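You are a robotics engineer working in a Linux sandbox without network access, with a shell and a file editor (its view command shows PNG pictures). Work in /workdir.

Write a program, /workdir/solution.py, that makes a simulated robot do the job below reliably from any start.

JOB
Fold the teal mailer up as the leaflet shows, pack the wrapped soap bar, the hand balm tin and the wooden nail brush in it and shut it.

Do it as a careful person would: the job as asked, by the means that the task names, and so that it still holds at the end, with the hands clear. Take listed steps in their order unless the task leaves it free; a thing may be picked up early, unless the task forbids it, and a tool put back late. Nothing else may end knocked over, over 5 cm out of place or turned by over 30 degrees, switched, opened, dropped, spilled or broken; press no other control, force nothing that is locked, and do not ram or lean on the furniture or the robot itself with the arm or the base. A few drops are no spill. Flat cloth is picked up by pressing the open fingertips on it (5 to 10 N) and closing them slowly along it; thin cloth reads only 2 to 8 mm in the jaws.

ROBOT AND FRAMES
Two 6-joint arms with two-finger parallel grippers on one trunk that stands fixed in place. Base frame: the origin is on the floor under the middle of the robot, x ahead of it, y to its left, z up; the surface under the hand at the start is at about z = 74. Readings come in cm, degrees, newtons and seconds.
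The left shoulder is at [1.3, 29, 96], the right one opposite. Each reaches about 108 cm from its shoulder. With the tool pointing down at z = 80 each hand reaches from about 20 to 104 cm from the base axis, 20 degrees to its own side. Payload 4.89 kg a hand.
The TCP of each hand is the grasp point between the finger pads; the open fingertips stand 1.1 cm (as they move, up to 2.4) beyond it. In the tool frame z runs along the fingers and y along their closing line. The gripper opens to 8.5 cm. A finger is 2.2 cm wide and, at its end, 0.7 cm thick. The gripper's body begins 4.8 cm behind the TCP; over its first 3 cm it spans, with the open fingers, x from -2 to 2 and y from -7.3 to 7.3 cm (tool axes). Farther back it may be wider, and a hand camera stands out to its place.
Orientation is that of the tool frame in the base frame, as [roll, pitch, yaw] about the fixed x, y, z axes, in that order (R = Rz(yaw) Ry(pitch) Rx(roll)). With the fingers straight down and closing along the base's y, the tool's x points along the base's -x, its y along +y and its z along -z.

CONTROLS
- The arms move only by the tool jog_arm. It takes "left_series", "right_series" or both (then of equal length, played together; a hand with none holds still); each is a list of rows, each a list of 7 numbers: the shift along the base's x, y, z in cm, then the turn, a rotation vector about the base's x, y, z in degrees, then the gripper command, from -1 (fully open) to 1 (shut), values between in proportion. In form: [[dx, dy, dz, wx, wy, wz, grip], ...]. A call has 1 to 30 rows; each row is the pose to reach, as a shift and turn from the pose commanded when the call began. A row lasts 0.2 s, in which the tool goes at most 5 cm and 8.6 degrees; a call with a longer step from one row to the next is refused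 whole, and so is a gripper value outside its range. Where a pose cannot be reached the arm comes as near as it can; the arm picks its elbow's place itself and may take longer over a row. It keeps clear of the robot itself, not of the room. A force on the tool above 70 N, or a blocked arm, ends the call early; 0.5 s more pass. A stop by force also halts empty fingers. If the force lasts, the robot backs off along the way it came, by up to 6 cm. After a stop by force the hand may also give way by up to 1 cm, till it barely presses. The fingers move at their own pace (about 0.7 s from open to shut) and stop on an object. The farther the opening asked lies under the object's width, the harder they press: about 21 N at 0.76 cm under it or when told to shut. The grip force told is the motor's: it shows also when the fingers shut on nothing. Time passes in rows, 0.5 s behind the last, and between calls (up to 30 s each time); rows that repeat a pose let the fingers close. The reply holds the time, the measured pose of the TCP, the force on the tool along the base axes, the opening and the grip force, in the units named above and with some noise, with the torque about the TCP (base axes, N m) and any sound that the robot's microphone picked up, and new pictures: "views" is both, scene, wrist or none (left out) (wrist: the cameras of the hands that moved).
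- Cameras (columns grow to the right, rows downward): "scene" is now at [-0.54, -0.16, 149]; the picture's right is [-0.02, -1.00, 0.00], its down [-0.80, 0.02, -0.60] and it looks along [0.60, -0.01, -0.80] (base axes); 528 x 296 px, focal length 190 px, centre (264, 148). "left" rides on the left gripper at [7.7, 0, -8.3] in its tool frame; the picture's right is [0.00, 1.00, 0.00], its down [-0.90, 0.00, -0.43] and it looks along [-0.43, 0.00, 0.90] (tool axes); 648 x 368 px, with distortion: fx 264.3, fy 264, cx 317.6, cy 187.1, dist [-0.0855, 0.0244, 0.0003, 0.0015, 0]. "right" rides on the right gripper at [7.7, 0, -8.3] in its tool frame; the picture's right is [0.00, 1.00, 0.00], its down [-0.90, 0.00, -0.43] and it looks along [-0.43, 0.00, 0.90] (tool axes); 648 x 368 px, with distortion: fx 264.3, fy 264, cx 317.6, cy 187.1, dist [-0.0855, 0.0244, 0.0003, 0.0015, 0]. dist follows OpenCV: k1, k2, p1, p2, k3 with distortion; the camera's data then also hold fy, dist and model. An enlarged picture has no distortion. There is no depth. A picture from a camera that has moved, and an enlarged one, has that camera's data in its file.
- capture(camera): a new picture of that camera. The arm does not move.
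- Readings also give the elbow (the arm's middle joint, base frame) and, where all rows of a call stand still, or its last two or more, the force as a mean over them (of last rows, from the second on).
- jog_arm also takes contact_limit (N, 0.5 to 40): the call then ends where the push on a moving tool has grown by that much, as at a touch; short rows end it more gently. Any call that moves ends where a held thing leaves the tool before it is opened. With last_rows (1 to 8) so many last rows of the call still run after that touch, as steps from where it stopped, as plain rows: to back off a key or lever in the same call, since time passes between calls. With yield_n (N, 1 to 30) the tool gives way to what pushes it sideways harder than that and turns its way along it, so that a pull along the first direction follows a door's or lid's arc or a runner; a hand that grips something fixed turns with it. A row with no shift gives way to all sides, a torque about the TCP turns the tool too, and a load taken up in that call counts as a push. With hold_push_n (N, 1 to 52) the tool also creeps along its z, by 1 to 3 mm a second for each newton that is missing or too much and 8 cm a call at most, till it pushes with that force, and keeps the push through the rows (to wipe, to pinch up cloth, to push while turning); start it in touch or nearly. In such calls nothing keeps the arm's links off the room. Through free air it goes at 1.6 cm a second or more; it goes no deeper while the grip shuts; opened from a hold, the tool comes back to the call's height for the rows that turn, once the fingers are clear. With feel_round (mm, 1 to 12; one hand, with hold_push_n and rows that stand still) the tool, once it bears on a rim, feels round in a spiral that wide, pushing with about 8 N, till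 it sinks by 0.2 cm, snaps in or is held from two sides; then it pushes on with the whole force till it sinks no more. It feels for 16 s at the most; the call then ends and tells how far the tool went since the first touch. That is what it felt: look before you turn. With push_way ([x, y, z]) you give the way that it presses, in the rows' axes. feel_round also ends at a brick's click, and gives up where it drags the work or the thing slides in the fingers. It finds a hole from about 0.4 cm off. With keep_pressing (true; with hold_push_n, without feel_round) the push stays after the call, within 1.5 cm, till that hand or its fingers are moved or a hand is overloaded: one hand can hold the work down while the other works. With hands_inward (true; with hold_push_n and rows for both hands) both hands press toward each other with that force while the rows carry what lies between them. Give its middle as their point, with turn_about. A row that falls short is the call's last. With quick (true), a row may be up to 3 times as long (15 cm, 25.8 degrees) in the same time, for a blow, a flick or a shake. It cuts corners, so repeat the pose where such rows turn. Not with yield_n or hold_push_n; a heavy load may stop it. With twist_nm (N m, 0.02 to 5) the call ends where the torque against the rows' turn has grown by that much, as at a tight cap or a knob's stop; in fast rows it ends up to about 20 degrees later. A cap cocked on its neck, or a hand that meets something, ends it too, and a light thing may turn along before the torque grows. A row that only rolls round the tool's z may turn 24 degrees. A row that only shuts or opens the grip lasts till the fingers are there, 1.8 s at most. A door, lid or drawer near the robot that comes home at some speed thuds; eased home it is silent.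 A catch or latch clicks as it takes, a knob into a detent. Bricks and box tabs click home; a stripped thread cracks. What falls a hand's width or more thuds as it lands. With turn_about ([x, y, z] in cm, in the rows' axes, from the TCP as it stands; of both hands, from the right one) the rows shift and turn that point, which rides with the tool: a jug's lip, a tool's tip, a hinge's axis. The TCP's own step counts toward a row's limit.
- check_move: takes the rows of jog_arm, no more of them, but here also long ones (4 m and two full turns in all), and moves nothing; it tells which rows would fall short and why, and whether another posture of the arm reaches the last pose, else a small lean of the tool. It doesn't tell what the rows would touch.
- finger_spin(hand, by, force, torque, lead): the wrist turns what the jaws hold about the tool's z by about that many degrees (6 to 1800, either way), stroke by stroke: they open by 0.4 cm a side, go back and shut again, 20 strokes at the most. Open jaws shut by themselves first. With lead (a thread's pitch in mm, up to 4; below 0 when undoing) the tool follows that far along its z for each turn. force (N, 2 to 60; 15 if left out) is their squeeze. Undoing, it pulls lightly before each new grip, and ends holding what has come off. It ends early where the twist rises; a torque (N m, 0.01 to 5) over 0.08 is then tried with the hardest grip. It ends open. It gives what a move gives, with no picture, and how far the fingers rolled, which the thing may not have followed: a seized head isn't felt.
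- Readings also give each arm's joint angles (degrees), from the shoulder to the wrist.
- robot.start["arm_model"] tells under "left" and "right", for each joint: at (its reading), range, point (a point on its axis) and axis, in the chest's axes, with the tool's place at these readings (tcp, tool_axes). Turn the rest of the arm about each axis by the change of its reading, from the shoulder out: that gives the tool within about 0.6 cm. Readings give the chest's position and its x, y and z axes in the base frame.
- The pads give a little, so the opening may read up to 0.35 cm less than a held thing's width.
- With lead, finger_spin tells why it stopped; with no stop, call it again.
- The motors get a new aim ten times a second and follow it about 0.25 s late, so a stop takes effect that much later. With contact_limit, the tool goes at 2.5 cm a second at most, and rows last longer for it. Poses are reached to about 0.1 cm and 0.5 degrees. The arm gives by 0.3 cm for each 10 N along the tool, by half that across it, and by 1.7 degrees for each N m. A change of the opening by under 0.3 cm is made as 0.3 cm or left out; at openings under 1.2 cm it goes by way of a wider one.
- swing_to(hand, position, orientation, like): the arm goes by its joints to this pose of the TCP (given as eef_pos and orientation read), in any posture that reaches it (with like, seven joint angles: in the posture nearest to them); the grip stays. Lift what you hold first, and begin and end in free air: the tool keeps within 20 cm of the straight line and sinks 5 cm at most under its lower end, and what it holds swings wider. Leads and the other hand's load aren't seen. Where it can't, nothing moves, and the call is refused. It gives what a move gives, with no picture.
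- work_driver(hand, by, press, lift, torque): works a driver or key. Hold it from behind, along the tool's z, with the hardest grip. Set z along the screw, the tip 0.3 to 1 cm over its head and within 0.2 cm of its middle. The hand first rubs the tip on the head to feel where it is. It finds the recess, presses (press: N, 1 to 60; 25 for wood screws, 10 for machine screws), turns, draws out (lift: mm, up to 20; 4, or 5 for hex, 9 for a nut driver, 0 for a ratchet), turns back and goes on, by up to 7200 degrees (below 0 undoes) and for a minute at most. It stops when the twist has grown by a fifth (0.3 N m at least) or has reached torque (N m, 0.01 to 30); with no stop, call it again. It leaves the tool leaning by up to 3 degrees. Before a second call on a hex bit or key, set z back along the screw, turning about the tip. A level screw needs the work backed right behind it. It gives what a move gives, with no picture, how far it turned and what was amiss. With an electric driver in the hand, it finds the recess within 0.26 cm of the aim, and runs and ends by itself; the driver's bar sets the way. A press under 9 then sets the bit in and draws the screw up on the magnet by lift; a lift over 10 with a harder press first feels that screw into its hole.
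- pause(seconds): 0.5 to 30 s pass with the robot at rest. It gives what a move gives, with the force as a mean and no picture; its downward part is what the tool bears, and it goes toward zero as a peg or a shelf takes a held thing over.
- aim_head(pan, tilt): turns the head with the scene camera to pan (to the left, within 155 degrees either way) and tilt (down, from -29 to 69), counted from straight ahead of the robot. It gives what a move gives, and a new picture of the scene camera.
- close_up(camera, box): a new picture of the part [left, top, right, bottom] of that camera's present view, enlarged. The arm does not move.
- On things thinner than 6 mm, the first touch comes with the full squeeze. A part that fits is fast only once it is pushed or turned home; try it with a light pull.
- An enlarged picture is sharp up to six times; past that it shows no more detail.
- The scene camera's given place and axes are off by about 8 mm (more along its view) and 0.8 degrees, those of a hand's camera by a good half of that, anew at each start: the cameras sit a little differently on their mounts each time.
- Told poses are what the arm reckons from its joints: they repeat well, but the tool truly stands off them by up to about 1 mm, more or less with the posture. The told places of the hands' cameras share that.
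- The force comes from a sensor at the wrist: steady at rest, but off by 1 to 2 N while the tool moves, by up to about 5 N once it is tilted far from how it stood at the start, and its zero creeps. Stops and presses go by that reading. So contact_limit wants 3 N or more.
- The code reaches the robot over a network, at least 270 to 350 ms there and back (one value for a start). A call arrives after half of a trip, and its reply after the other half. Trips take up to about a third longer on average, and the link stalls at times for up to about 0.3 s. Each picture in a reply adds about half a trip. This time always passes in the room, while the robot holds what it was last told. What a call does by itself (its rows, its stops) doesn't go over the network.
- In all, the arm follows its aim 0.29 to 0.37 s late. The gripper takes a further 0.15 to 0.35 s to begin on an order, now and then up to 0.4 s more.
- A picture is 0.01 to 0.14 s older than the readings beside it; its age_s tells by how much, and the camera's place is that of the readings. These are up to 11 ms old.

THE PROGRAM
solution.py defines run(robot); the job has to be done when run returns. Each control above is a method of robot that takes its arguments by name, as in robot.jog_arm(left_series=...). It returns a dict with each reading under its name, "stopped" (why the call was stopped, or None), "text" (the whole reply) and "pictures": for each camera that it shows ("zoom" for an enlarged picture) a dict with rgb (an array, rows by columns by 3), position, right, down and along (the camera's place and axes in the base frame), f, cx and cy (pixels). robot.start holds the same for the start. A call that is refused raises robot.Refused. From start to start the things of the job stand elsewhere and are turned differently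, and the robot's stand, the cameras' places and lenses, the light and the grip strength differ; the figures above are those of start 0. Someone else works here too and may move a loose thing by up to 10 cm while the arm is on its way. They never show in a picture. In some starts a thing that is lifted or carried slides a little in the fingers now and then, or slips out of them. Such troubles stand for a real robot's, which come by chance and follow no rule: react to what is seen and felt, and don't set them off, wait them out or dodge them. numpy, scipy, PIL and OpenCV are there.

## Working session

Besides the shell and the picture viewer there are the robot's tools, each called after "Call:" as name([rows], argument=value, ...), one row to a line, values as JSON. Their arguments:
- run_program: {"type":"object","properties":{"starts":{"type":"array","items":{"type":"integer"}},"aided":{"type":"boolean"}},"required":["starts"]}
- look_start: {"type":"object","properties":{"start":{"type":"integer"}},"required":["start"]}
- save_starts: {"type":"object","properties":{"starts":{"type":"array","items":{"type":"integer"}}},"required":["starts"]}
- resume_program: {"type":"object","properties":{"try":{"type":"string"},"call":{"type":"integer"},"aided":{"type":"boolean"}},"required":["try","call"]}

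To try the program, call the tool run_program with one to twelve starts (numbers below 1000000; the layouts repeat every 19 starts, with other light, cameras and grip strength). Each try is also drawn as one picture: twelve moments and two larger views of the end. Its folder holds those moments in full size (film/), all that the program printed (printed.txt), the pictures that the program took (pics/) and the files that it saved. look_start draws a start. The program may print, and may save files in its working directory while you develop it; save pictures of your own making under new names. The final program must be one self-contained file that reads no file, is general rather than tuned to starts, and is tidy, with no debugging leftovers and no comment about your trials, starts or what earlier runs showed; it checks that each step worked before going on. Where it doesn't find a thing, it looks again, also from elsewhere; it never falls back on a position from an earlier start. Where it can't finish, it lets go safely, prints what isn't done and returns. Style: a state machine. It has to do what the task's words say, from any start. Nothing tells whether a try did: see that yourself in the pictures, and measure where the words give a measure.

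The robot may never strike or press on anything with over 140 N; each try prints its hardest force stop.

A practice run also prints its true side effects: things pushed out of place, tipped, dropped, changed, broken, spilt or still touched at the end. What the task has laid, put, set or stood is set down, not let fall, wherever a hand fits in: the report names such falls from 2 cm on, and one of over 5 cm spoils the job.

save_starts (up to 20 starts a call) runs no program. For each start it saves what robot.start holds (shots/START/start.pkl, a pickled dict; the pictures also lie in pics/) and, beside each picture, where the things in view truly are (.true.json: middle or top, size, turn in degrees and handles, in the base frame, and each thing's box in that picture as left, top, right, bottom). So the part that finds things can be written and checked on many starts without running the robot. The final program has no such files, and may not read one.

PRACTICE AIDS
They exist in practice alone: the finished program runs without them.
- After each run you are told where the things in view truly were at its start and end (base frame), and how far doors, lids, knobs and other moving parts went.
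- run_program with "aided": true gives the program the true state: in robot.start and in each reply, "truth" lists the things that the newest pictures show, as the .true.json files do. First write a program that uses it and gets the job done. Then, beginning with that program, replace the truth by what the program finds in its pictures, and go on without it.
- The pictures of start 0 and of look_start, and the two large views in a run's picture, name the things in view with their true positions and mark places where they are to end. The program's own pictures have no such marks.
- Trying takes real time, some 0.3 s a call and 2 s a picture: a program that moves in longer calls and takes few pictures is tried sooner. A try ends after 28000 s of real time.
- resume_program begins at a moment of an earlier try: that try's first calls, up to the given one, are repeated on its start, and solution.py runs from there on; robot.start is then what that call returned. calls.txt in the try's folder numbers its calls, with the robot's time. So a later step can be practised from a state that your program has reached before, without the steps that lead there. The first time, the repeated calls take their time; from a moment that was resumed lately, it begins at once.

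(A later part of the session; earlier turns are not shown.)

```bash
cd /workdir; cat src/45_arrange* src/50_fold*
```

```text
# ---------------------------------------------------------------- making room

HUB = vec(2, 0, CARD)


def shortfall(table, mailer):
    """By how much the blank misses a place where both hands can fold it: well on the table, clear of all that is fixed."""
    x, y = mailer.place[:2]
    misses = (max(table.front + 17, 51.5) - x, x - max(table.front + 17, 62), -2.5 - y, y - min(16, table.left - 54),
              2.5 - table.room(mailer.to_base(BLANK)).min())
    return sum(max(0, miss) for miss in misses)


def way_between(start, goal, detour, count):
    """Places on a way on which the blank turns about its middle and that bulges out by a detour."""
    share = np.linspace(0, 1, count)[:, None]
    first, last = start.to_base(MIDDLE), goal.to_base(MIDDLE)
    middles = first + share * (last - first) + np.sin(np.pi * share) * detour
    headings = start.place[3] + share[:, 0] * wrap(goal.place[3] - start.place[3])
    return [Mailer(np.r_[middle - MIDDLE[0] * bearing(heading), heading], FLAT) for middle, heading in zip(middles, headings)]


def sweep_of(way):
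    return np.array([mailer.to_base(BLANK[::2]) for mailer in way])


def hinders(item, spot, sweep, near=4.0):
    """Whether a thing lies in the blank's way, or too near its last place for the fingers."""
    gaps = gap(item, spot, sweep)
    return gaps[-1].min() < near or gaps[1:].min(initial=9) < min(1.5, gaps[0].min() - 0.2)


def plan_way(table, mailer, spots):
    """The way to a work place that clears everything fixed and needs the fewest things put aside."""
    near = max(table.front + 17, 51.5)
    goals = [Mailer(vec(x, y, mailer.place[2], 0), FLAT) for x in (near, near + 1, near + 4) for y in np.arange(-2, 17, 1.5)]
    least = min(shortfall(table, goal) for goal in goals)
    if least > 5:
        raise Setback("there is no room to fold the mailer")
    if abs(wrap(mailer.place[3])) < 5.5 and shortfall(table, mailer) < least + 1.3:
        return [mailer]
    count = 8 + int(abs(wrap(mailer.place[3])) / 6)
    best = np.inf, None
    for goal in (goal for goal in goals if shortfall(table, goal) < least + 0.3):
        for detour in (vec(x, y, 0) for x in (0, -4, 4, -8) for y in (0, 4, -4, 8, 14)):
            cost = 0.5 * np.linalg.norm(detour) + 0.3 * abs(goal.place[1] - 2.5) + 0.3 * (goal.place[0] - near)
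            if cost >= best[0]:
                continue
            way = way_between(mailer, goal, detour, count)
            sweep = sweep_of(way)
            room = table.room(sweep).min(1)
            cost += 20 * max(0, min(2.0, room[0]) - room.min()) + 8 * sum(hinders(*thing, sweep) for thing in spots.items())
            cost += 20 * max(0, table.front + 9 - min(step.to_base(HUB)[0] for step in way))
            if cost < best[0]:
                best = cost, (goal, detour)
    return way_between(mailer, *best[1], 2 * count)


def free_spot(table, item, spots, sweep):
    """The nearest spot for a thing that is out of the blank's way and well on the table."""
    places = table.grid[::3, ::3].reshape(-1, 3)
    x, y, _ = places.T
    places = places[(x > max(table.front + 7, 38)) & (x < 84) & (y > -52) & (y < table.left - 12) & (table.room(places) > 9)]
    for point in sorted(places, key=lambda point: np.linalg.norm(point - spots[item].point)):
        spot = Spot(point, spots[item].heading)
        apart = all(gap(other, where, point) > 9 for other, where in spots.items() if other is not item)
        if apart and gap(item, spot, sweep[-1]).min() > 7 and gap(item, spot, sweep).min() > 3.5:
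            if cv2.pointPolygonTest(cv2.convexHull(sweep[-1, :, :2].astype(np.float32)), tuple(point[:2]), False) < 0:
                return spot
    raise Setback(f"there is no room to put the {item.name} aside")


def feel_table(hands, mailer):
    """The height of the table, felt through the blank's base."""
    hands.use_frame(mailer.place[:3], 0)
    hands.settle({LEFT: [Pose(14 * EZ, UPRIGHT, 0.0), Pose(3 * EZ, UPRIGHT, 0.0, 2.0)]})
    unloaded = hands.force(LEFT)[2]
    if not hands.feel(LEFT, -7 * EZ):
        raise Setback("the table was not felt")
    height = hands.in_room(LEFT).tip[2] - CARD + (hands.force(LEFT)[2] - unloaded) / 28
    hands.lift(LEFT, 6)
    return height


def drag(hands, way):
    """Presses on the blank with both hands and slides it along a way, as far as one stroke turns it."""
    turned = np.abs([wrap(mailer.place[3] - way[0].place[3]) for mailer in way])
    way = way[:np.sum(turned <= turned[-1] / np.ceil(turned[-1] / 66 + 1e-6) + 1e-6)]
    across = bearing(90 - way[len(way) // 2].place[3])
    tips = {side: np.array([mailer.to_base(HUB + side * 11.5 * across) for mailer in way]) for side in HAND}
    longest = max(np.linalg.norm(np.diff(points, axis=0), axis=1).max() for points in tips.values())
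    parts = np.linspace(0, 1, int(longest / 1.2) + 2)[1:]
    hands.use_frame(np.zeros(3), 0)
    paths = {side: [Pose(a + part * (b - a), UPRIGHT, 0.0) for a, b in zip(points, points[1:]) for part in parts]
             for side, points in tips.items()}
    first = {side: Pose(points[0], UPRIGHT, 0.0) for side, points in tips.items()}
    hands.settle({side: [moved(pose, 12 * EZ), moved(pose, 3 * EZ, 3.0), moved(pose, 0.4 * EZ, 1.0)] for side, pose in first.items()})
    hands.move({side: [moved(hands.pose(side), wait=5), *(moved(pose, 0.4 * EZ) for pose in paths[side])] for side in HAND},
               hold_push_n=14, keep_pressing=True)
    for side in HAND:
        hands.resync(side)
    hands.settle({side: [moved(hands.pose(side), 2 * EZ, 1.0), moved(hands.pose(side), 10 * EZ)] for side in HAND})


# ---------------------------------------------------------------- folding

OVERFOLD = 138.0
DWELL = 3.5


def leaning(side, degrees):
    """A hand that leans out to its own side, its camera uppermost, its fingers spread along X."""
    return lean(side * EY, degrees) @ aim(-EZ, -side * EY)


def standby(side):
    return Pose(vec(-6, side * 27, 20), UPRIGHT, 0.0)


def lookout(side):
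    """From here a hand's camera sees the whole mailer."""
    return Pose(vec(0, side * 19, 33), lean(side * EY, 6) @ aim(-EZ, side * EY), 0.0)


def on_card(side, x, y, outward, backward=0.0):
    """The pose in which shut fingers stand on flat card."""
    return touching(vec(x, y, CARD), -EZ, lean(EX, backward) @ leaning(side, outward), 0.0)


def on_base(side, y=2.8):
    """Where a hand holds the base down between the walls, its camera out of the other hand's way."""
    return touching(vec(-0.3, side * y, CARD), -EZ, lean(side * EY, 15) @ aim(-EZ, side * EY), 0.0)


def on_rim(side, x):
    """Where a hand holds the finished tray down by the outer top edge of a side wall, clear of the lid."""
    return Pose(vec(x, side * 11.45, 6.55), lean(side * EY, 30) @ aim(-EZ, side * EY), 0.0)


def pushing(panel, x, y, angles, R, width, pace=2.0):
    """The pose that pushes on a point of a panel's outer face."""
    return touching(*outside_of(panel, x, y, angles), R, width, pace)


class Grab:
    """Where and how a hand meets the edge of a flap that lies on the table or barely above it.

    edge: the point for the first fingertip; along: the way from it to the second one;
    rise: how far the first one lifts the edge; drift: how the edge shifts while it is raised.
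    """

    def __init__(self, edge, inward, along, upright, width, rise, drift, tilt, newtons):
        self.raised = edge[2] > 2.3
        self.edge, self.inward, self.along, self.upright = edge * (1, 1, 0), inward, along, upright
        self.width, self.rise, self.drift, self.tilt, self.newtons = width, rise, drift, tilt, newtons
        self.tilted = lean(-inward, tilt) @ upright
        span = width + PAD_Y
        face, towards = np.sign(upright[:, 0] @ inward), np.sign(upright[:, 1] @ along)
        self.yaw = np.degrees(0.4 / span) * np.sign(np.cross(EZ, along) @ inward)
        self.roll = np.degrees(np.arcsin((rise - 0.1) / span))
        self.first = vec(face * PAD_X, -towards * span / 2, 0)
        self.second = vec(face * PAD_X, towards * span / 2, 0.1 - rise)
        self.hover = self.pose(self.edge - 1.1 * inward + 0.7 * EZ, self.first, -1)

    def pose(self, point, on_finger, yaw, roll=0.0, tilt=0.0, pace=0.6):
        """The pose with a point of a finger at a place; yaw, roll and tilt are shares of the full angles."""
        R = (lean(-self.inward, tilt * self.tilt) @ rot(np.cross(EZ, self.along), roll * self.roll)
             @ rot(EZ, yaw * self.yaw) @ self.upright)
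        return Pose(point - R @ on_finger, R, self.width, pace)


class Folder:
    """The two-handed moves that fold the mailer.  All poses are in the box frame.

    Each move is given the hinge angles as last seen; it starts and ends with both hands at standby.
    """

    def __init__(self, hands):
        self.hands = hands
        self.holder = None

    def withdraw(self, paths):
        """Takes both hands to standby, by way of any given poses."""
        self.hands.move({side: [*paths.get(side, ()), standby(side)] for side in HAND})

    def hold_down(self, side, spot, newtons, other=()):
        """Presses on a spot, while the other hand goes through some poses, and checks that it bears on the card."""
        hands = self.hands
        paths = {side: [moved(spot, -11 * spot.R[:, 2]), moved(spot, -2 * spot.R[:, 2], 3.0), moved(spot, 0.3 * EZ, 1.0, 1)],
                 -side: other}
        hands.move({hand: path for hand, path in paths.items() if path})
        self.holder = side
        hands.press(side, newtons, rows=7)
        height = hands.measured(side).tip[2] - spot.tip[2]
        if not -1.2 < height < 0.6 or hands.force(side)[2] < 0.5 * newtons:
            raise Setback(f"the holding hand presses with {hands.force(side)[2]:.0f} N at {height:.1f} cm")

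    def let_go(self, side):
        """Ends a press.  Returns the pose from which the hand can go anywhere."""
        self.hands.lift(side)
        self.holder = None
        pose = self.hands.pose(side)
        return moved(pose, -9 * pose.R[:, 2])

    def overfold(self, side, arc):
        """Pushes a flap well past where it is to stay, and gives the crease time to set."""
        self.hands.move({side: arc})
        self.hands.call("pause", seconds=DWELL)

    def get_under(self, side, grab, holding, newtons, beneath):
        """Holds the mailer down with the other hand and gets the fingertips under a flap.

        Under a raised flap they go straight to the pose beneath it.  Else the first fingertip is set against
        the cut edge and lifts it a little by friction as the hand rolls; the second one, still on the table,
        then takes the edge on its face.
        """
        hands = self.hands

        def now():
            pose = hands.measured(side)
            return pose.tip + pose.R @ grab.first

        first = moved(beneath, -8 * grab.inward, 2.0) if grab.raised else grab.hover
        self.hold_down(-side, holding, newtons, [moved(first, 11 * EZ), moved(first, 2.5 * EZ, 3.0), moved(first, 0, 1.0, 1)])
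        if grab.raised:
            hands.move({side: [beneath]})
            return
        if not hands.feel(side, -1.6 * EZ) or now()[2] > 0.9:
            raise Setback("the table was not felt beside the flap")
        hands.move({side: [grab.pose(grab.edge - 0.35 * grab.inward + (now()[2] + 0.04) * EZ, grab.first, -1, pace=0.3)]})
        hands.press(side, grab.newtons, grab.inward, 8)
        start = now()
        if abs((start - grab.edge) @ grab.inward) > 1.2:
            raise Setback("the flap's edge was not felt")
        start += 0.12 * grab.inward
        roll = [grab.pose(start + k * grab.rise * EZ, grab.first, -1, k, pace=0.5) for k in (0, 0.33, 0.66, 1)]
        level = grab.pose(start + grab.rise * EZ, grab.first, 0, 1)
        taken = level.tip + level.R @ grab.second + 0.05 * grab.inward
        tilting = [grab.pose(taken + k * 1.7 * EZ + k * (0.4 + 0.6 * k) * grab.drift * grab.inward, grab.second, 1, 1, k)
                   for k in (0, 0.5, 1)]
        last = grab.pose(taken + 1.9 * EZ + (grab.drift + 0.9) * grab.inward, grab.second, 0, 0, 1)
        hands.move({side: roll + [level] + tilting + [last]})

    def front_wall(self, angles):
        grab = Grab(outside_of("front", -FRONT_X, -3.6, angles)[0], EX, EY, UPRIGHT, 6.6, 1.1, 0.6, 38, 10)

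        def on_wall(angle):
            shut = np.interp(angle, (45, 110), (0, 1))
            return pushing("front", -11.7, 2.4 * shut, {"front": angle}, grab.tilted, grab.width * (1 - shut))

        first = max(angles["front"] - 14, 20) if grab.raised else 45
        self.get_under(LEFT, grab, on_card(RIGHT, 3.0, -1, 20, 14), 36, on_wall(first))
        self.overfold(LEFT, [on_wall(a) for a in np.linspace(first, 135, 8)] + [moved(on_wall(a), pace=0.4) for a in (146, 157)])
        back = [on_wall(a)._replace(width=0.0) for a in (144, 128, 112, 96, 80, 64)]
        self.hands.move({LEFT: back + [moved(back[-1], vec(-3, 0, 8))]})
        self.withdraw({RIGHT: [self.let_go(RIGHT)]})

    def raise_lid(self, angles):
        """Reaches under the left wing up to its crease and lifts the lid and the back wall off the table."""
        grab = Grab(outside_of(("wing", LEFT), 22.8, WING_END, angles)[0], -EY, -EX, leaning(LEFT, 0), 2.6, 1.1, 0.7, 48, 7)

        def on_crease(angle):
            R = rot(grab.tilted[:, 0], -0.55 * angle) @ grab.tilted
            turn = rot(-EY, angle)
            point = BASE_X * EX + turn @ vec(21.0 - BASE_X, LID_Y + 1.3, 1.1)
            return Pose(point - PAD_X * turn @ R[:, 0], turn @ R, 1.0, 1.2)

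        first = max(angles["back"] - 10, 3) if grab.raised else 5
        rise = [on_crease(a) for a in (first, *np.linspace(first + 7, 80, 7))]
        self.get_under(LEFT, grab, on_card(RIGHT, -0.4, -3, 35), 42, rise[0])
        self.hands.move({LEFT: rise})
        away = moved(on_crease(22), 9 * EY)
        self.hands.move({LEFT: [on_crease(a) for a in (68, 56, 44, 32, 22)] + [away]})
        self.withdraw({LEFT: [moved(away, vec(-4, 4, 10))], RIGHT: [self.let_go(RIGHT)]})

    def back_wall(self, angles):
        """Swings the raised lid over the base, then creases the back wall by pressing on the wall itself."""
        def behind(angle):
            x = np.interp(angle, (42, 90, 105, 115, 125), (21, 19, 17.5, 15, 12.1))
            R = lean(EX, np.interp(angle, (35, 70), (3, 15))) @ leaning(LEFT, np.interp(angle, (75, 90), (45, 35)))
            return pushing("lid" if x > LID_X else "back", x, np.interp(angle, (22, 105), (9, 7)),
                           {**angles, "back": angle}, R, 0.0, 3.0 if angle < 110 else 1.5)

        first = max(angles["back"] - 22, 10)
        outside = moved(behind(first), vec(0, 11, 1.8))
        self.hold_down(RIGHT, on_card(RIGHT, 0, -20.5, 40), 30, [moved(outside, vec(-6, 4, 8)), outside])
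        arc = [behind(a) for a in (first, *np.linspace(first + 10, 105, 5), 115, 125, 135)]
        self.overfold(LEFT, arc + [moved(behind(a), pace=0.4) for a in (146, 159)])
        away = moved(behind(62), vec(0, 12, 1))
        self.hands.move({LEFT: [behind(a) for a in (140, 125, 115, 105, 90, 75, 62)] + [away]})
        self.withdraw({LEFT: [moved(away, vec(-7, 4, 3))], RIGHT: [self.let_go(RIGHT)]})

    def straighten_wing(self, side, angles):
        """Takes a bent wing loosely between the fingers and turns it back, out of the side wall's way."""
        hands = self.hands
        wing = "wing", side

        def fork(angle, width, out=0.0, pace=1.0, wait=0):
            R, t = fold_frames({**angles, wing: angle})[wing]
            middle = R @ vec(21.0, side * (LID_Y + 2.0 + out), CARD / 2) + t
            return Pose(middle, R @ rot(EY, 90) @ leaning(side, 55), width, pace, wait)

        bent = angles[wing]
        outside = fork(bent, 5.0, 7.0, 4.0)
        self.hold_down(-side, on_base(-side, 4.0), 24, [moved(outside, vec(-6, side * 4, 4)), outside])
        hands.move({side: [fork(bent, 5.0, pace=2.0), fork(bent, 0.6, wait=4)]})
        self.overfold(side, [fork(a, 0.6) for a in np.linspace(bent, -20, 6)])
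        hands.move({side: [fork(-4, 0.6), fork(-4, 4.0, wait=3), fork(-4, 4.0, 8.0, 2.5)]})
        self.withdraw({-side: [self.let_go(-side)]})

    def ears(self, side, angles):
        """Turns one side's ears in.  They are pushed low down, where the push does not unfold their walls."""
        hands = self.hands

        def on_ear(ear, x, tilts, spins, angle, y=15.0):
            tilt, spin = (np.interp(angle, (10, 110, 157), values) for values in (tilts, spins))
            R = lean(-EX, tilt) @ lean(side * EY, 47) @ rot(EZ, side * spin) @ UPRIGHT
            return pushing(ear, x, side * y, {**angles, ear: angle}, R, 0.0)

        def beside(pose):
            return pose._replace(tip=vec(pose.tip[0], side * 21.5, 4), pace=3.0)

        arcs = []
        for ear, *how in (("front ear", side), -8.6, (14, 0, -14), (0, 0, 0)), (("back ear", side), 8.6, (-6, 4, 21), (0, 0, 25)):
            first = min(angles[ear], 0) - 22
            if angles[ear] < 70:
                arcs.append([on_ear(ear, *how, first, 19.0), *(on_ear(ear, *how, a) for a in np.linspace(first, 157, 10))])
        start = beside(arcs[0][0])
        self.hold_down(-side, on_base(-side, 4.0), 30, [moved(start, 9 * EZ), start])
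        for arc in arcs:
            self.overfold(side, [beside(arc[0]), *arc])
            hands.move({side: [*arc[-2:-6:-1], beside(arc[-5])]})
        self.withdraw({side: [moved(hands.pose(side), vec(-3, side * 2, 8))], -side: [self.let_go(-side)]})

    def side_wall(self, side, angles):
        """Raises an outer side wall, with the panels beyond it, so that it stays half up."""
        outer, top, inner = ((name, side) for name in ("outer", "top", "inner"))
        grab = Grab(outside_of(inner, -3.6, side * 24.4, angles)[0], -side * EY, EX, leaning(side, 0), 6.6, 1.2, 0.45, 48, 7)

        def beneath(angle):
            point, _ = outside_of(inner, -1.5, side * 22.6, {outer: angle})
            return Pose(point - PAD_X * grab.tilted[:, 0], grab.tilted, 2.0, 1.2)

        first = np.clip(angles[outer] - 8, 9.5, 30) if grab.raised else 16
        self.get_under(side, grab, on_base(-side), 34, beneath(first))
        upper = [pushing(inner, -1.5, side * 22.6, {outer: a}, grab.tilted, 2.0) for a in (55, 70, 85)]
        last = pushing(inner, -1.5, side * 19.5, {outer: 94, top: 10, inner: 6}, grab.tilted, 2.0)
        self.overfold(side, [beneath(a) for a in np.linspace(first, 42, 4)] + upper + [last])
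        self.hands.move({side: upper[::-1] + [beneath(42), moved(beneath(42), vec(0, side * 6, 1))]})
        self.withdraw({side: [moved(beneath(42), vec(0, side * 8, 8))], -side: [self.let_go(-side)]})

    def square_walls(self, side, angles):
        """Draws the front and back wall upright by bearing on the corners of one side's ears and closing the fingers."""
        hands = self.hands
        y = np.mean([outside_of((ear, side), x, side * 14.0, angles)[0][1] for ear, x in (("front ear", -12), ("back ear", 12))])
        spot = Pose(vec(0, y, 6.9), aim(-EZ, side * EY), 8.4)
        hands.move({side: [moved(spot, vec(-4, side * 4, 10)), moved(spot, 3 * EZ, 2.5), moved(spot, 0.4 * EZ, 1.0, 1)]})
        hands.press(side, 8, rows=7)
        on = hands.pose(side)
        hands.press(side, 8, rows=0, then=[moved(on, -0.2 * k * EZ, wait=1, width=8.4 - 1.1 * k) for k in (1, 2, 3)])
        self.withdraw({side: [moved(self.let_go(side), vec(-3, 0, -4))]})

    def roll_side(self, side, angles):
        """Rolls the inner wall over the ears and pinches it against the outer wall, its tabs at their slots.

        The fingertip first slides towards the wall's free edge, so that the narrow top strip takes the fold.
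        """
        hands = self.hands
        hinges = [(name, side) for name in ("outer", "top", "inner")]

        def posture(tilt):
            R = lean(side * EY, tilt) @ lean(-EX, 10) @ UPRIGHT
            return R, R[:, 1] * np.sign(R[1, 1]) * side

        def rolling(state, down, tilt, width=None, pace=0.7, wait=1):
            """One fingertip so far down the inner wall; with no width, the other one on the outer wall."""
            R, across = posture(tilt)
            point, _ = outside_of(hinges[2], -0.5, side * (INNER_Y + down), dict(zip(hinges, state)))
            if width is None:
                width = (BASE_Y + 0.15 - abs(point[1])) / abs(across[1])
            return Pose(point + across * width / 2, R, width, pace, wait)

        def astride(outer):
            R, across = posture(48)
            point, _ = outside_of(hinges[0], -0.5, side * (BASE_Y + 3.8), {hinges[0]: outer})
            return Pose(point - across * 4.15, R, 8.3, 0.7)

        first = np.clip(angles["outer", side] - 11, 30, 42)
        if angles["top", side] + angles["inner", side] < 45:
            states = (first, 0, 0), (52, 0, 0), (65, 0, 0), (80, 0, 0), (90, 5, 5)
            entry = [rolling(state, 1.2, 48, 4.5, 1.5, 0) for state in states]
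            entry += [rolling((90, 25, 8), 1.4, 48, 4.0), rolling((90, 48, 12), 1.7, 48, 3.5)]
        else:
            entry = [astride(outer) for outer in (35, 50, 70, 90)]
        beside = moved(entry[0], vec(0, side * 7, 2))
        self.hold_down(-side, on_base(-side), 24, [moved(beside, 8 * EZ), beside])
        hands.move({side: entry + [rolling((90, 68, 18), 2.2, 46), rolling((90, 78, 26), 3.2, 36), rolling((90, 84, 36), 4.2, 22, wait=4)]})
        pinch = rolling((90, 72, 106), 5.3, 0, 1.15, 0.25, 2)
        hands.move({side: [rolling((90, 88, 48), 5.0, 10), rolling((90, 90, 60), 5.5, 2), rolling((90, 90, 70), 5.7, 0, wait=3),
                           rolling((90, 84, 84), 5.5, 0, pace=0.4, wait=3), pinch]})
        for rise in (0, 0.3, 0.6, 0.9):
            hands.move({side: [moved(pinch, rise * EZ, 0.2, 4, width=0.3)]})
            if hands.opening(side) < 1.2:
                break
        else:
            raise Setback("the inner wall does not come up to the outer one")
        hands.move({side: [moved(pinch, rise * EZ, wait=4), moved(pinch, -0.6 * EZ, 0.2, 3)]})
        hands.move({side: [moved(pinch, 0.0, 0.3, 3, width=6.0), moved(pinch, 9 * EZ, 2.0, width=6.0)]})
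        self.withdraw({side: [moved(pinch, 14 * EZ, width=6.0)], -side: [self.let_go(-side)]})

    def press_home(self, side, newtons, angles):
        """Presses on a rolled side wall to drive its tabs into their slots."""
        strip = Pose(vec(0, side * 10.5, 7.05), lean(-EX, 10) @ UPRIGHT, 0.0)
        self.hands.move({side: [moved(strip, 7 * EZ), moved(strip, 0.6 * EZ, 1.5)]})
        self.hands.press(side, newtons, rows=12)
        self.withdraw({side: [self.let_go(side)]})

    def wing(self, side, angles):
        """Turns a wing of the lid in with the front finger and creases it sharply against the lid with both."""
        hands = self.hands
        wing = "wing", side

        def turning(angle, width, pace=1.5):
            R = rot(EZ, -side * 12) @ leaning(side, 52)
            point, _ = outside_of(wing, 19.6, side * (LID_Y + 4.3), {**angles, wing: angle})
            return Pose(point + R[:, 1] * np.sign(R[0, 1]) * width / 2 - 0.8 * R[:, 0], R, width, pace)

        arc = [turning(a, 5.6) for a in (-25, *np.linspace(10, 125, 7))]
        outside = moved(arc[0], vec(0, side * 7, 2))
        spot = touching(vec(-2, -side * 3.0, CARD), -EZ, lean(-side * EY, 10) @ UPRIGHT, 0.0)
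        self.hold_down(-side, spot, 24, [moved(outside, vec(-8, side * 3, 4)), outside])
        near = turning(138, 3.3, 0.5)
        self.overfold(side, arc + [near, moved(near, vec(0.3, 0, 0), width=1.6, wait=4)])
        hands.move({side: [moved(near, wait=3), *arc[:-5:-1], moved(arc[-4], side * 7 * EY)]})
        self.withdraw({-side: [self.let_go(-side)]})

    def kink_tuck(self, side, angles):
        """Takes the upright tuck flap loosely between the fingers and turns it forward about its crease."""
        hands = self.hands

        def fork(angle, width, out=0.0, pace=1.5, wait=0):
            R, t = fold_frames({**angles, "tuck": angle})["tuck"]
            fingers = rot(EZ, side * 15) @ -EX
            tool = aim(fingers, -side * EY)
            return Pose(R @ (vec(TUCK_X + 1.8, side * 3.0, CARD / 2) - out * fingers) + t, R @ tool, width, pace, wait)

        above = fork(0, 6.0, 7.0, 4.0)
        self.hold_down(-side, on_rim(-side, -2.5), 30, [moved(above, vec(-8, side * 5, 0)), above])
        hands.move({side: [fork(0, 6.0), fork(0, 0.6, wait=4)]})
        self.overfold(side, [fork(a, 0.6) for a in np.linspace(12, 70, 6)])
        hands.move({side: [fork(52, 0.6), fork(38, 0.6), fork(38, 3.0, wait=3), fork(38, 3.0, 8.0, 2.5)]})
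        self.withdraw({side: [moved(hands.pose(side), vec(-5, side * 10, 0))], -side: [self.let_go(-side)]})

    def fold_tuck(self, side, angles):
        """Leads the edge of the kinked tuck flap down round its crease, so that the lid stays upright."""
        hands = self.hands

        def on_edge(angle):
            R = lean(-EX, np.interp(angle, (60, OVERFOLD), (12, 42))) @ UPRIGHT
            return Pose(outside_of("tuck", TUCK_END, side * 3.0, {**angles, "tuck": angle})[0] + 0.1 * R[:, 0], R, 0.0, 1.0)

        above = moved(on_edge(angles["tuck"]), 1.5 * EZ, 2.0)
        self.hold_down(-side, on_rim(-side, -2.5), 30, [moved(above, vec(-6, side * 6, 3)), above])
        self.overfold(side, [on_edge(a) for a in np.linspace(angles["tuck"], OVERFOLD - 8, 10)])
        back = [on_edge(a) for a in (115, 100, 85, 70)]
        hands.move({side: back + [moved(back[-1], vec(-3, 0, 3))]})
        self.withdraw({side: [moved(hands.pose(side), vec(-3, side * 10, 0))], -side: [self.let_go(-side)]})

    def shut_lid(self, side, angles):
        """Holds the corner between lid and tuck flap with two fingertips and swings the flap in behind the front wall."""
        hands = self.hands

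        def astride(lid, tuck, slack=0.0, pace=1.0):
            state = {**angles, "lid": max(lid, angles["lid"]), "tuck": tuck}
            front, _ = outside_of("tuck", TUCK_X + 3.2, side * 2.0, state)
            behind, into = outside_of("lid", TUCK_X, side * 2.0, state)
            R = lean(-EX, max(0, angles["back"] + state["lid"] + tuck / 2 - 180)) @ leaning(side, 0)
            across = R[:, 1] * np.sign(R[0, 1])
            width = (behind - front) @ into / (across @ into) + slack
            return Pose(front + across * width / 2, R, width, pace)

        def on_lid(lid, tilt, width):
            point, _ = outside_of("lid", TUCK_X - 3.2, side * 2.0, {**angles, "lid": lid})
            R = lean(-EX, tilt) @ leaning(side, 0)
            return Pose(point - R[:, 1] * np.sign(R[0, 1]) * width / 2, R, width, 0.5)

        start = astride(-90, angles["tuck"] - 8, 1.5)
        above = moved(start, 4 * EZ)
        self.hold_down(-side, on_rim(-side, -3.5), 30, [moved(above, vec(-4, side * 8, 1)), above])
        hands.move({side: [start, astride(-90, 95, 1.5), astride(10, 104, 1.0)]})
        closing = [astride(20, 110, 0.5), astride(32, 114, 0.1), astride(42, 116), astride(52, 117), astride(60, 117),
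                   astride(67, 115, pace=0.5), astride(74, 108, pace=0.5),
                   on_lid(76, 26, 4.8), on_lid(81, 12, 5.4), on_lid(86, 0, 5.4)]
        if hands.move({side: closing}, contact_limit=18):
            raise Setback("the lid met an obstacle")
        hands.move({side: [on_lid(179 - angles["back"], 0, 5.4)]})
        hands.press(side, 10, rows=12)
        down = hands.measured(side).tip[2] < 7.0
        self.withdraw({side: [self.let_go(side)], -side: [self.let_go(-side)]})
        if not down:
            raise Setback("the lid does not go down to the rim")

    def back_off(self):
        """Frees both hands from wherever they are, the holding one last."""
        hands = self.hands
        for side in sorted(HAND, key=lambda side: side == self.holder):
            hands.resync(side)
            pose = hands.pose(side)
            if pose.tip[2] < 24:
                width = min(OPEN, pose.width + 4) if pose.width > 0.25 else 0.0
                hands.settle({side: [moved(pose, -0.6 * pose.R[:, 2], wait=3, width=width),
                                     moved(pose, -9 * pose.R[:, 2] + 2 * EZ, 1.2, width=width)]})
        self.holder = None

    def regroup(self):
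        """Takes freed hands to standby, round the lid if they are behind it."""
        poses = {side: self.hands.pose(side) for side in HAND}
        self.withdraw({side: [pose._replace(tip=vec(pose.tip[0], side * 27, pose.tip[2] + 3))]
                       for side, pose in poses.items() if pose.tip[0] > BASE_X})
```

```bash
cd /workdir; cat src/60_pack* src/70_job*
```

```text
# ---------------------------------------------------------------- packing

GRIP_HEIGHT = 0.8
CARRY = lean(-EX, 24) @ UPRIGHT
HAND_ROOM = 2.8     # how far from the tray's middle an open hand fits between the side walls
WING_ROOM = 8.2     # how far from the middle things may lie without being met by the wings of the lid

Obstacle = namedtuple("Obstacle", "shape spot height")
Held = namedtuple("Held", "side item grip width")


def best_place(item, wanted, others):
    """The place in the tray near a wanted one where a thing and the fingers that hold it keep clear of the others."""
    body = level_grid(-vec(item.length, item.width, 0) / 2, (item.length + 0.1, item.width + 0.1), item.width / 12)
    fingers = level_grid(-vec(1.5, item.width / 2 + 1.6, 0), (2.3, item.width + 3.3), 0.1)[::2]
    outline = np.vstack([body[gap(item, Spot(0 * EZ, 0), body) < 0.01], *fingers])

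    def merit(place):
        gaps = [gap(other, spot, outline + place) for other, spot in others.items()]
        return (min([0.9, *map(np.min, gaps)]) - sum(np.mean(values <= 0) for values in gaps)
                - 0.05 * np.linalg.norm(place - wanted))

    return max((vec(x, y, 0) for x in np.arange(-0.6, min(2.3, 5.8 - item.length / 2), 0.2)
                for y in np.linspace(-HAND_ROOM, HAND_ROOM, 29)), key=merit)


def facing(side, item, spot):
    """A spot with its heading counted so that the camera of a hand that grips there keeps off the mailer."""
    return Spot(spot.point, -side * 70 if item is TIN else wrap(spot.heading + side * 25, 180) - side * 25)


def jaws_for(item):
    return min(OPEN, item.width + 3.2)


def obstacles_round(mailer, spots):
    """The open mailer's tray and lid, and some loose things."""
    return [Obstacle(Item("tray", 14.0, 22.4), Spot(mailer.place[:3], mailer.place[3]), 7.0),
            Obstacle(Item("lid", 7.5, 20.4), Spot(mailer.to_base(3.7 * EX), mailer.place[3]), 20.0),
            *(Obstacle(item, spot, ITEM_HEIGHT) for item, spot in spots.items())]


def room_to_pick(side, item, spot, obstacles):
    """How far a hand that leans over a thing to take it stays from all obstacles."""
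    half = jaws_for(item) / 2
    parts = (((-PAD_X, PAD_X), half + FINGER_Y, 0), ((-2, 2), 7.3, 6), ((-5.5, 6, 10), 2.5, 8), ((-4, 4), 4, 14), ((-4, 4), 4, 20))
    points = np.array([(x, y, -back) for xs, wide, back in parts for x in xs for y in np.linspace(-wide, wide, 7)])
    points = points @ (rot(EZ, facing(side, item, spot).heading) @ CARRY).T + GRIP_HEIGHT * EZ
    return min(gap(shape, where, spot.point + points[points[:, 2] < height + 1]).min() for shape, where, height in obstacles)


def way_out(side, item, spot, obstacles, table):
    """The shortest way along which a thing can be drawn off the obstacles to where a hand fits round it."""
    for way in (length * bearing(heading) for length in (4, 6, 9, 12, 16, 20) for heading in range(0, 360, 30)):
        track = spot.point + np.linspace(0, 1, 6)[:, None] * way
        gaps = np.array([gap(shape, where, track) for shape, where, _ in obstacles])
        if (np.all(gaps >= np.minimum(gaps[:, :1], 6) - 0.1) and table.room(track[-1:])[0] > 7 and track[-1, 0] > table.front + 6
                and room_to_pick(side, item, Spot(track[-1], spot.heading), obstacles) > 3):
            return way
    raise Setback(f"there is no room to take the {item.name}")


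class Packer:
    """Picks things up across their width and sets them down."""

    def __init__(self, hands, eyes):
        self.hands, self.eyes = hands, eyes
        self.held = None

    def in_frame(self, spot):
        hands = self.hands
        return Spot((spot.point - hands.origin) @ hands.axes * (1, 1, 0),
                    spot.heading - np.degrees(np.arctan2(hands.axes[1, 0], hands.axes[0, 0])))

    def cramped(self, side, item, spot):
        """Whether a hand that leans over a thing would come too near its own shoulder."""
        point, heading = self.in_frame(facing(side, item, spot))
        return self.hands.crowding(side, Pose(point - EX, rot(EZ, heading) @ CARRY, OPEN)).any()

    def sight(self, side, item, spot):
        """Goes above a thing and measures where it lies."""
        point, heading = self.in_frame(facing(side, item, spot))
        self.hands.settle({side: [Pose(point + 21 * EZ, rot(EZ, heading) @ UPRIGHT, jaws_for(item))]})
        view = self.eyes.from_hand(side, spot.point)
        seen = find_item(view, item, level_grid(spot.point - vec(17, 17, 0), (34, 34), 0.125), True, 1.3)
        if seen is None:
            raise Setback(f"the {item.name} is not where it was seen")
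        return seen

    def pick(self, side, item, spot, posture):
        """Takes a sighted thing from the table.  Returns the pose in which it was gripped."""
        hands = self.hands
        point, heading = self.in_frame(facing(side, item, spot))
        grip = Pose(point + GRIP_HEIGHT * EZ, rot(EZ, heading) @ posture, jaws_for(item), 0.5)
        hands.move({side: [moved(grip, 15 * EZ), moved(grip, 6 * EZ), moved(grip, 2.6 * EZ, 2.0)]})
        if hands.move({side: [grip]}, contact_limit=5):
            raise Setback(f"a finger came down on something beside the {item.name}")
        for width in (item.width, ITEM_HEIGHT):
            grip = moved(grip, width=width - 1.0)
            hands.move({side: [moved(grip, wait=5)]})
            if hands.opening(side) > width - 0.5:
                break
        if not width - 0.5 < hands.opening(side) < item.width + 0.6:
            raise Setback(f"the fingers closed to {hands.opening(side):.1f} cm on the {item.name}")
        hands.carrying = True
        self.held = Held(side, item, grip, hands.opening(side))
        return grip

    def holds(self):
        return self.held is not None and self.hands.opening(self.held.side) > self.held.width - 0.5

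    def set_down(self, pose):
        """Lowers the held thing from just above a pose till it touches, and lets go of it."""
        hands = self.hands
        side, item, _, width = self.held
        if not self.holds():
            raise Setback(f"the {item.name} has slipped out of the fingers")
        if not hands.move({side: [moved(pose, -0.5 * EZ, 0.25)]}, contact_limit=3):
            raise Setback(f"the {item.name} did not touch down")
        hands.carrying, self.held = False, None
        hands.move({side: [moved(hands.pose(side), 0.1 * EZ, wait=4, width=width + 0.6)]})

    def put_back(self):
        """After a setback, returns a thing that is still in the fingers to where it was taken from."""
        hands = self.hands
        try:
            if self.holds():
                side, _, grip, _ = self.held
                hands.resync(side)
                up = moved(hands.pose(side), pace=1.5)
                up = up._replace(tip=vec(min(up.tip[0], -1.3), up.tip[1], 9.0) if abs(up.tip[1]) < 16 else up.tip + EZ)
                hands.move({side: [up, moved(up, vec(-5, 0, 0), 2.0), grip._replace(tip=vec(*grip.tip[:2], up.tip[2]), pace=2.5),
                                   moved(grip, 2.5 * EZ, 1.0)]})
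                self.set_down(grip)
        finally:
            hands.carrying, self.held = False, None

    def put_aside(self, side, item, spot, target):
        hands = self.hands
        grip = self.pick(side, item, spot, UPRIGHT)
        point, heading = self.in_frame(facing(side, item, target))
        there = Pose(point + GRIP_HEIGHT * EZ, grip.R if item is TIN else rot(EZ, heading) @ UPRIGHT, grip.width)
        hands.move({side: [moved(grip, 2.8 * EZ, 1.0), moved(there, 2.8 * EZ, 2.5), moved(there, 1.2 * EZ, 1.0)]})
        self.set_down(there)
        hands.move({side: [moved(hands.pose(side), 4 * EZ, 1.5), moved(hands.pose(side), 15 * EZ)]})

    def draw_off(self, side, spot, way):
        """Slides a thing along a way with the shut fingers on its top, the hand leaning away from the mailer."""
        hands = self.hands
        (x, y, _), _ = self.in_frame(spot)
        top = moved(on_card(side, x, y, 35, np.interp(x, (-9, 9), (-25, 0))), (ITEM_HEIGHT - CARD) * EZ)
        hands.move({side: [moved(top, vec(0, side * 8, 14)), moved(top, vec(0, 0, 5), 2.0), moved(top, EZ, 1.0, 1)]})
        if not hands.feel(side, -1.8 * EZ):
            raise Setback("a thing's top was not felt")
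        hands.press(side, 7, then=[moved(hands.pose(side), way @ hands.axes, 0.6)])
        hands.lift(side)
        hands.move({side: [moved(hands.pose(side), vec(0, side * 5, 12))]})

    def put_in(self, side, item, spot, place):
        """Sets a thing down at a place in the tray, the hand leaning away from the lid."""
        hands = self.hands
        grip = self.pick(side, item, spot, CARRY)
        inside = Pose(place + GRIP_HEIGHT * EZ, CARRY, grip.width)
        over = inside._replace(tip=vec(-1.5, place[1], 8.6))
        before = moved(over, vec(-5, 0, 0), 2.5)
        beside = moved(before, vec(0, side * 20 - place[1], 0), 2.5)
        lifted = moved(grip, 2.8 * EZ, 1.0)
        clear = moved(lifted, side * max(0, 20 - side * grip.tip[1]) * EY, 2.5)
        hands.move({side: [lifted, clear, moved(beside, -4.5 * EZ, 2.5), moved(beside, 0, 2.0)]})
        if hands.move({side: [before, over, moved(inside, vec(-0.3, 0, 3.0), 0.5), moved(inside, 1.6 * EZ, 0.5)]}, contact_limit=6):
            raise Setback(f"the {item.name} met something on its way into the tray")
        self.set_down(inside)
        self.leave_tray(side)

    def leave_tray(self, side):
        pose = self.hands.pose(side)
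        up = moved(pose, vec(-0.3, 0, 2.2), 1.0)
        out = pose._replace(tip=vec(-1.8, pose.tip[1], 8.6), pace=1.5)
        self.hands.move({side: [up, out, moved(out, vec(-6, 0, 1), 2.5), moved(out, vec(-9, side * 10, 8)), standby(side)]})

    def nudge(self, side, item, spot, way):
        """Pushes a thing in the tray some way along Y with the back of the shut fingers."""
        hands = self.hands
        (x, y, _), heading = self.in_frame(spot)
        towards = np.sign(way)
        touch = Pose(vec(np.clip(x + 0.3, -0.8, 3.4), y - towards * (breadth(item, heading) / 2 + FINGER_Y), 1.2), CARRY, 0.0)
        start = moved(touch, -0.8 * towards * EY, 0.5)
        over = start._replace(tip=vec(-1.8, start.tip[1], 8.6), pace=2.0)
        hands.move({side: [moved(over, vec(-7, 0, 8)), moved(over, vec(-5, 0, 0.5), 2.5), over, moved(start, vec(-0.3, 0, 2.6), 1.0)]})
        if hands.move({side: [start]}, contact_limit=4):
            raise Setback(f"there is no room for the fingers beside the {item.name}")
        hands.move({side: [moved(touch, way * EY, 0.4, 1)]}, contact_limit=6)
        hands.move({side: [moved(hands.pose(side), -0.8 * towards * EY, 0.8)]})
        self.leave_tray(side)


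# ---------------------------------------------------------------- the job

TABLE_HEIGHT = 74.0


class Job:
    """The state machine.  Each state does one thing and returns the state that follows."""

    def __init__(self, robot):
        self.hands = Hands(robot)
        self.eyes = Eyes(self.hands)
        self.folder = Folder(self.hands)
        self.packer = Packer(self.hands, self.eyes)
        self.attempts = Counter()
        self.height = None
        self.table = None
        self.mailer = None
        self.calibrated_at = None
        self.arranged = False
        self.doubted = ()
        self.spots = {}
        self.clicks = Counter()
        self.pinched = set()
        self.presses = Counter()
        self.placed = set()
        self.inside = {}
        self.packed = False
        self.pressed_shut = False

    def run(self):
        state = self.survey
        while state:
            try:
                state = state()
            except Setback as setback:
                print(f"setback: {setback}")
                state = self.recover
            except GiveUp as reason:
                self.stop(reason)
                return

    def attempt(self, what, most):
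        self.attempts[what] += 1
        if self.attempts[what] > most:
            raise GiveUp(f"{what} failed {most} times")

    # ------------------------------------------------------------ before folding

    def survey(self):
        """Finds the flat blank, the table's edges and the things to pack."""
        self.attempt("laying the blank ready", 16)
        height = self.height or TABLE_HEIGHT
        self.stand_aside()
        for pan in (0, 30, -30):
            self.eyes.turn_head(pan, 50)
            view = self.eyes.from_head(65 * bearing(pan) + height * EZ, 88)
            blank = find_blank(view, height)
            if blank:
                break
        else:
            raise Setback("the mailer is not in sight")
        self.mailer, _ = align([Silhouette(view)], blank)
        if self.height is None:
            return self.gauge
        if self.calibrated_at is None:
            return self.calibrate
        self.table = Table(view, self.mailer)
        self.spots = self.loose_things([view], ITEMS)
        if len(self.spots) < len(ITEMS):
            self.spots = {**self.loose_things(self.hand_views(), ITEMS), **self.spots}
        self.table.clear_of(self.spots)
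        return self.arrange

    def gauge(self):
        self.height = feel_table(self.hands, self.mailer)
        self.mailer = Mailer(vec(*self.mailer.place[:2], self.height, self.mailer.place[3]), FLAT)
        return self.calibrate

    def calibrate(self):
        """Looks at the flat blank from several sides to learn how each camera sits on its mount."""
        x, y, z = self.mailer.to_base(MIDDLE)
        self.hands.use_frame(vec(min(x - 7, 64), y, z), 0)
        self.hands.settle({side: [Pose(vec(2, side * 19, 33), UPRIGHT, 0.0)] for side in HAND})
        views = self.hand_views()
        self.hands.settle({side: [lookout(side)] for side in HAND})
        shapes = [Silhouette(view) for view in views + self.mailer_views()]
        errors = dict(self.eyes.errors)
        mailer, share = align(shapes, search_place(shapes, self.mailer, (4, 1.5, 0.5)), errors=errors)
        if share < 0.8:
            self.arranged = False
            raise Setback("the views of the blank do not agree")
        self.mailer, self.eyes.errors, self.calibrated_at = mailer, errors, mailer.place
        return self.inspect if self.arranged else self.survey

    def arrange(self):
        """Slides the blank to where it can be folded, first putting aside what lies in its way."""
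        way = plan_way(self.table, self.mailer, self.spots)
        if self.clear_away(sweep_of(way)):
            return self.survey
        if len(way) > 1:
            print("sliding the blank")
            drag(self.hands, way)
            return self.survey
        self.arranged = True
        return self.calibrate if np.abs(self.mailer.place - self.calibrated_at).max() > 3 else self.inspect

    def clear_away(self, sweep, near=4.0):
        """Puts aside one thing that hinders the blank.  Tells whether there was one."""
        for item, spot in self.spots.items():
            if hinders(item, spot, sweep, near):
                self.attempt(f"putting the {item.name} aside", 5)
                print(f"putting the {item.name} aside")
                hand, target = self.hand_for(spot), free_spot(self.table, item, self.spots, sweep)
                self.packer.put_aside(hand, item, self.packer.sight(hand, item, spot), target)
                self.spots[item] = target
                return True
        return False

    # ------------------------------------------------------------ looking

    def stand_aside(self, x=42.0):
        self.hands.use_frame((self.height or TABLE_HEIGHT) * EZ, 0)
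        self.hands.settle({side: [Pose(vec(x, side * 34 + 3, 31), UPRIGHT, 0.0)] for side in HAND})

    def hand_for(self, spot):
        return LEFT if spot.point[1] > self.mailer.place[1] else RIGHT

    def hand_views(self):
        return [self.eyes.from_hand(side, self.mailer.place[:3]) for side in HAND]

    def mailer_views(self):
        return self.hand_views() + [self.eyes.from_head(self.mailer.to_base(vec(5, 0, 6)), 38)]

    def loose_things(self, views, items):
        """Where the views show these things on the table."""
        grid = level_grid(self.table.grid[0, 0], (100, 180), 0.25)
        on_table = self.table.holds(grid)
        if self.locked():
            on_table &= np.any(np.abs(self.mailer.to_box(grid)[..., :2]) > (BASE_X, BASE_Y), -1)
        found = ((item, find_item(view, item, grid, on_table, 2.2)) for view in views for item in items)
        return {item: spot for item, spot in found if spot}

    def inspect(self):
        """Measures where the mailer stands and how far each hinge is folded, and picks what to do next."""
        self.enter_box_frame()
        shift = vec(*[(0, 0), (-5, 3), (3, -3)][self.attempts["making out the mailer"] % 3], 0)
        self.hands.settle({side: [moved(lookout(side), shift * (1, side, 0))] for side in HAND})
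        views = self.mailer_views()
        seen = measure_mailer(views, self.mailer, self.doubted)
        if seen is None:
            self.attempt("making out the mailer", 8)
            return self.inspect
        self.mailer, self.doubted = seen, ()
        self.pinched = set(filter(seen.upright, self.pinched))
        self.enter_box_frame()
        if not self.locked():
            self.spots.update(self.loose_things(views, ITEMS))
            if self.clear_away(sweep_of([self.mailer]), 2.0):
                return self.inspect
        if self.packed:
            return self.shut
        return self.fold if self.next_fold() else self.peek

    def enter_box_frame(self):
        self.hands.use_frame(self.mailer.place[:3], self.mailer.place[3])

    # ------------------------------------------------------------ folding

    def locked(self):
        """The sides that stay rolled and were pressed home: till both tabs clicked, or else twice."""
        return [side for side in self.pinched if self.presses[side] >= (1 if self.clicks[side] >= 2 else 2)]

    def next_fold(self):
        """The first step of the leaflet that is still to do: its name, its move, its side and the angles it should leave."""
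        angles, folder = self.mailer.angles, self.folder

        def lacks(hinge, name, good, least):
            return angles[hinge] < max(good - 2 * self.attempts[name], least)

        def with_ears(wall):
            return {wall: 87, **{(wall + " ear", side): -18 for side in HAND}}

        if not self.attempts["lid's raising"] and lacks("front", "front wall", 87, 78):
            return "front wall", folder.front_wall, (), with_ears("front")
        if lacks("back", "lid's raising", 26, 18):
            return "lid's raising", folder.raise_lid, (), {"back": 28, "lid": 5, ("wing", LEFT): 23}
        if max(angles["back ear", side] for side in HAND) < 40 and lacks("back", "back wall", 87, 78):
            return "back wall", folder.back_wall, (), with_ears("back")
        loose = [side for side in HAND if side not in self.locked()]
        for side in loose:
            if angles["wing", side] > 9 and side not in self.pinched:
                return f"{HAND[side]} wing's straightening", folder.straighten_wing, (side,), {("wing", side): -3}
        for side in loose:
            ears = ("front ear", side), ("back ear", side)
            if angles["outer", side] < 20 and min(angles[ear] for ear in ears) < 70:
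                return f"{HAND[side]} ears", folder.ears, (side,), dict.fromkeys(ears, 89)
        for side in loose:
            if angles["outer", side] < 38:
                return f"{HAND[side]} outer wall", folder.side_wall, (side,), {("outer", side): 51}
        if not self.pinched and any(lacks(wall, "squaring", 86, 0) for wall in ("front", "back")):
            return "squaring", folder.square_walls, (RIGHT,), {"front": 88, "back": 88}
        for side in loose:
            rolled = {(name, side): 90 for name in ("outer", "front ear", "back ear", "top", "inner")}
            if side in self.pinched:
                newtons = 46 if self.presses[side] else 34
                return f"{HAND[side]} tabs", folder.press_home, (side, newtons), rolled
            return f"{HAND[side]} inner wall", folder.roll_side, (side,), rolled
        for side in HAND:
            if lacks(("wing", side), f"{HAND[side]} wing", 90, 85):
                return f"{HAND[side]} wing", folder.wing, (side,), {("wing", side): 95}
        if angles["tuck"] < 22:
            return "tuck flap's kink", folder.kink_tuck, (LEFT,), {"tuck": 36}
        if lacks("tuck", "tuck flap", 63, 52):
            return "tuck flap", folder.fold_tuck, (LEFT,), {"tuck": 70}
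        return None

    def fold(self):
        name, move, arguments, expected = self.next_fold()
        self.attempt(name, 6)
        print(f"folding: {name}")
        angles, clicks = self.mailer.angles, self.hands.clicks
        self.folder.withdraw({})
        self.mailer, self.doubted = self.mailer.folded(expected), list(expected)
        move(*arguments, angles)
        if move == self.folder.roll_side:
            self.clicks[arguments[0]], self.presses[arguments[0]] = self.hands.clicks - clicks, 0
            self.pinched.add(arguments[0])
        elif move == self.folder.press_home:
            self.clicks[arguments[0]] += self.hands.clicks - clicks
            self.presses[arguments[0]] += 1
        return self.inspect

    # ------------------------------------------------------------ packing and shutting

    def peek(self):
        """Looks into the tray to see what is in it."""
        self.enter_box_frame()
        self.hands.settle({LEFT: [Pose(vec(-3, 2, 29), UPRIGHT, 0.0)], RIGHT: [standby(RIGHT)]})
        view = self.eyes.from_hand(LEFT, self.mailer.place[:3])
        grid = level_grid(self.mailer.place[:3] + vec(-14, -14, CARD), (28, 28), 0.125)
        inside = np.all(np.abs(self.mailer.to_box(grid)[..., :2]) < (BASE_X, WALL_Y), -1)
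        self.inside = {item: spot for item in ITEMS if (spot := find_item(view, item, grid, inside, 1.8))}
        return self.make_room

    def search(self, item):
        """Where things lie on the table.  It looks from several places till one of them is found."""
        for x in (42, 62):
            self.stand_aside(x)
            found = self.loose_things([self.eyes.from_head(vec(65, 0, self.height), 88)], ITEMS)
            if item not in found:
                found = {**self.loose_things(self.hand_views(), ITEMS), **found}
            if item in found:
                break
        self.enter_box_frame()
        return found

    def in_tray(self):
        """The things in the tray in the box frame, and the side that each thing belongs on."""
        inside = {item: self.packer.in_frame(spot) for item, spot in self.inside.items()}
        side = RIGHT if TIN not in inside or inside[TIN].point[1] < 0 else LEFT
        return inside, {TIN: side, SOAP: -side, BRUSH: 0}

    def make_room(self):
        """Pushes the soap and the tin to either side of the tray, so that the brush fits between them."""
        inside, sides = self.in_tray()
        for item in (SOAP, TIN):
            if item in inside and BRUSH not in inside and self.attempts["pushing", item] < 3:
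                point, heading = inside[item]
                way = sides[item] * (WING_ROOM - breadth(item, heading) / 2) - point[1]
                if sides[item] * way > 0.45:
                    self.attempts["pushing", item] += 1
                    print(f"pushing the {item.name} to the side")
                    self.packer.nudge(LEFT, item, self.inside[item], way)
                    return self.peek
        return self.pack

    def pack(self):
        """Packs the next thing that is not yet in the tray."""
        inside, sides = self.in_tray()
        for item, x in ((TIN, 2.2), (SOAP, -0.6), (BRUSH, -0.6)):
            if item in inside:
                continue
            others = self.search(item)
            spot = others.pop(item, None)
            if spot is None and item in self.placed:
                continue
            self.attempt(f"packing the {item.name}", 9)
            if spot is None:
                raise Setback(f"the {item.name} is not in sight")
            hand = self.hand_for(spot)
            spot = self.packer.sight(hand, item, spot)
            if self.make_ready(hand, item, spot, obstacles_round(self.mailer, others)):
                print(f"packing the {item.name}")
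                self.packer.put_in(hand, item, spot, best_place(item, vec(x, sides[item] * HAND_ROOM, 0), inside))
                self.placed.add(item)
            return self.inspect
        self.packed = True
        return self.inspect

    def make_ready(self, hand, item, spot, obstacles):
        """Tells whether a leaning hand can take a thing as it lies; if not, the thing is shifted or turned."""
        if room_to_pick(hand, item, spot, obstacles) < 0.8:
            print(f"drawing the {item.name} into the open")
            self.packer.draw_off(hand, spot, way_out(hand, item, spot, obstacles, self.table))
        elif item is not TIN and self.packer.cramped(hand, item, spot):
            print(f"turning the {item.name}")
            self.packer.put_aside(hand, item, spot, Spot(spot.point, -hand * 90))
        else:
            return True
        return False

    def shut(self):
        angles = self.mailer.angles
        if self.pressed_shut and angles["back"] + angles["lid"] > 165:
            return self.finish
        self.attempt("shutting the lid", 5)
        print("shutting the lid")
        self.folder.withdraw({})
        self.mailer, self.doubted = self.mailer.folded({"lid": 90, "tuck": 90}), ["lid", "tuck"]
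        self.pressed_shut = False
        self.folder.shut_lid(LEFT, angles)
        self.pressed_shut = True
        return self.inspect

    def finish(self):
        self.stand_aside()
        print("done: the mailer is folded, packed and shut")

    # ------------------------------------------------------------ when something goes wrong

    def let_go(self):
        self.packer.put_back()
        self.folder.back_off()

    def recover(self):
        self.attempt("getting over setbacks", 30)
        self.let_go()
        if not self.arranged:
            return self.survey
        self.enter_box_frame()
        self.folder.regroup()
        return self.inspect

    def stop(self, reason):
        """Lets go of everything and tells what is not done."""
        try:
            self.let_go()
            self.stand_aside()
        except Setback as setback:
            print(f"the hands could not be taken away: {setback}")
        undone = ["the lid is not shut"] + [f"the {item.name} is not packed" for item in ITEMS if item not in self.placed]
        if not self.packed and (not self.arranged or self.next_fold()):
            undone.append("the mailer is not folded")
        print(f"stopped, as {reason}: " + "; ".join(reversed(undone)))


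def run(robot):
    Job(robot).run()
```

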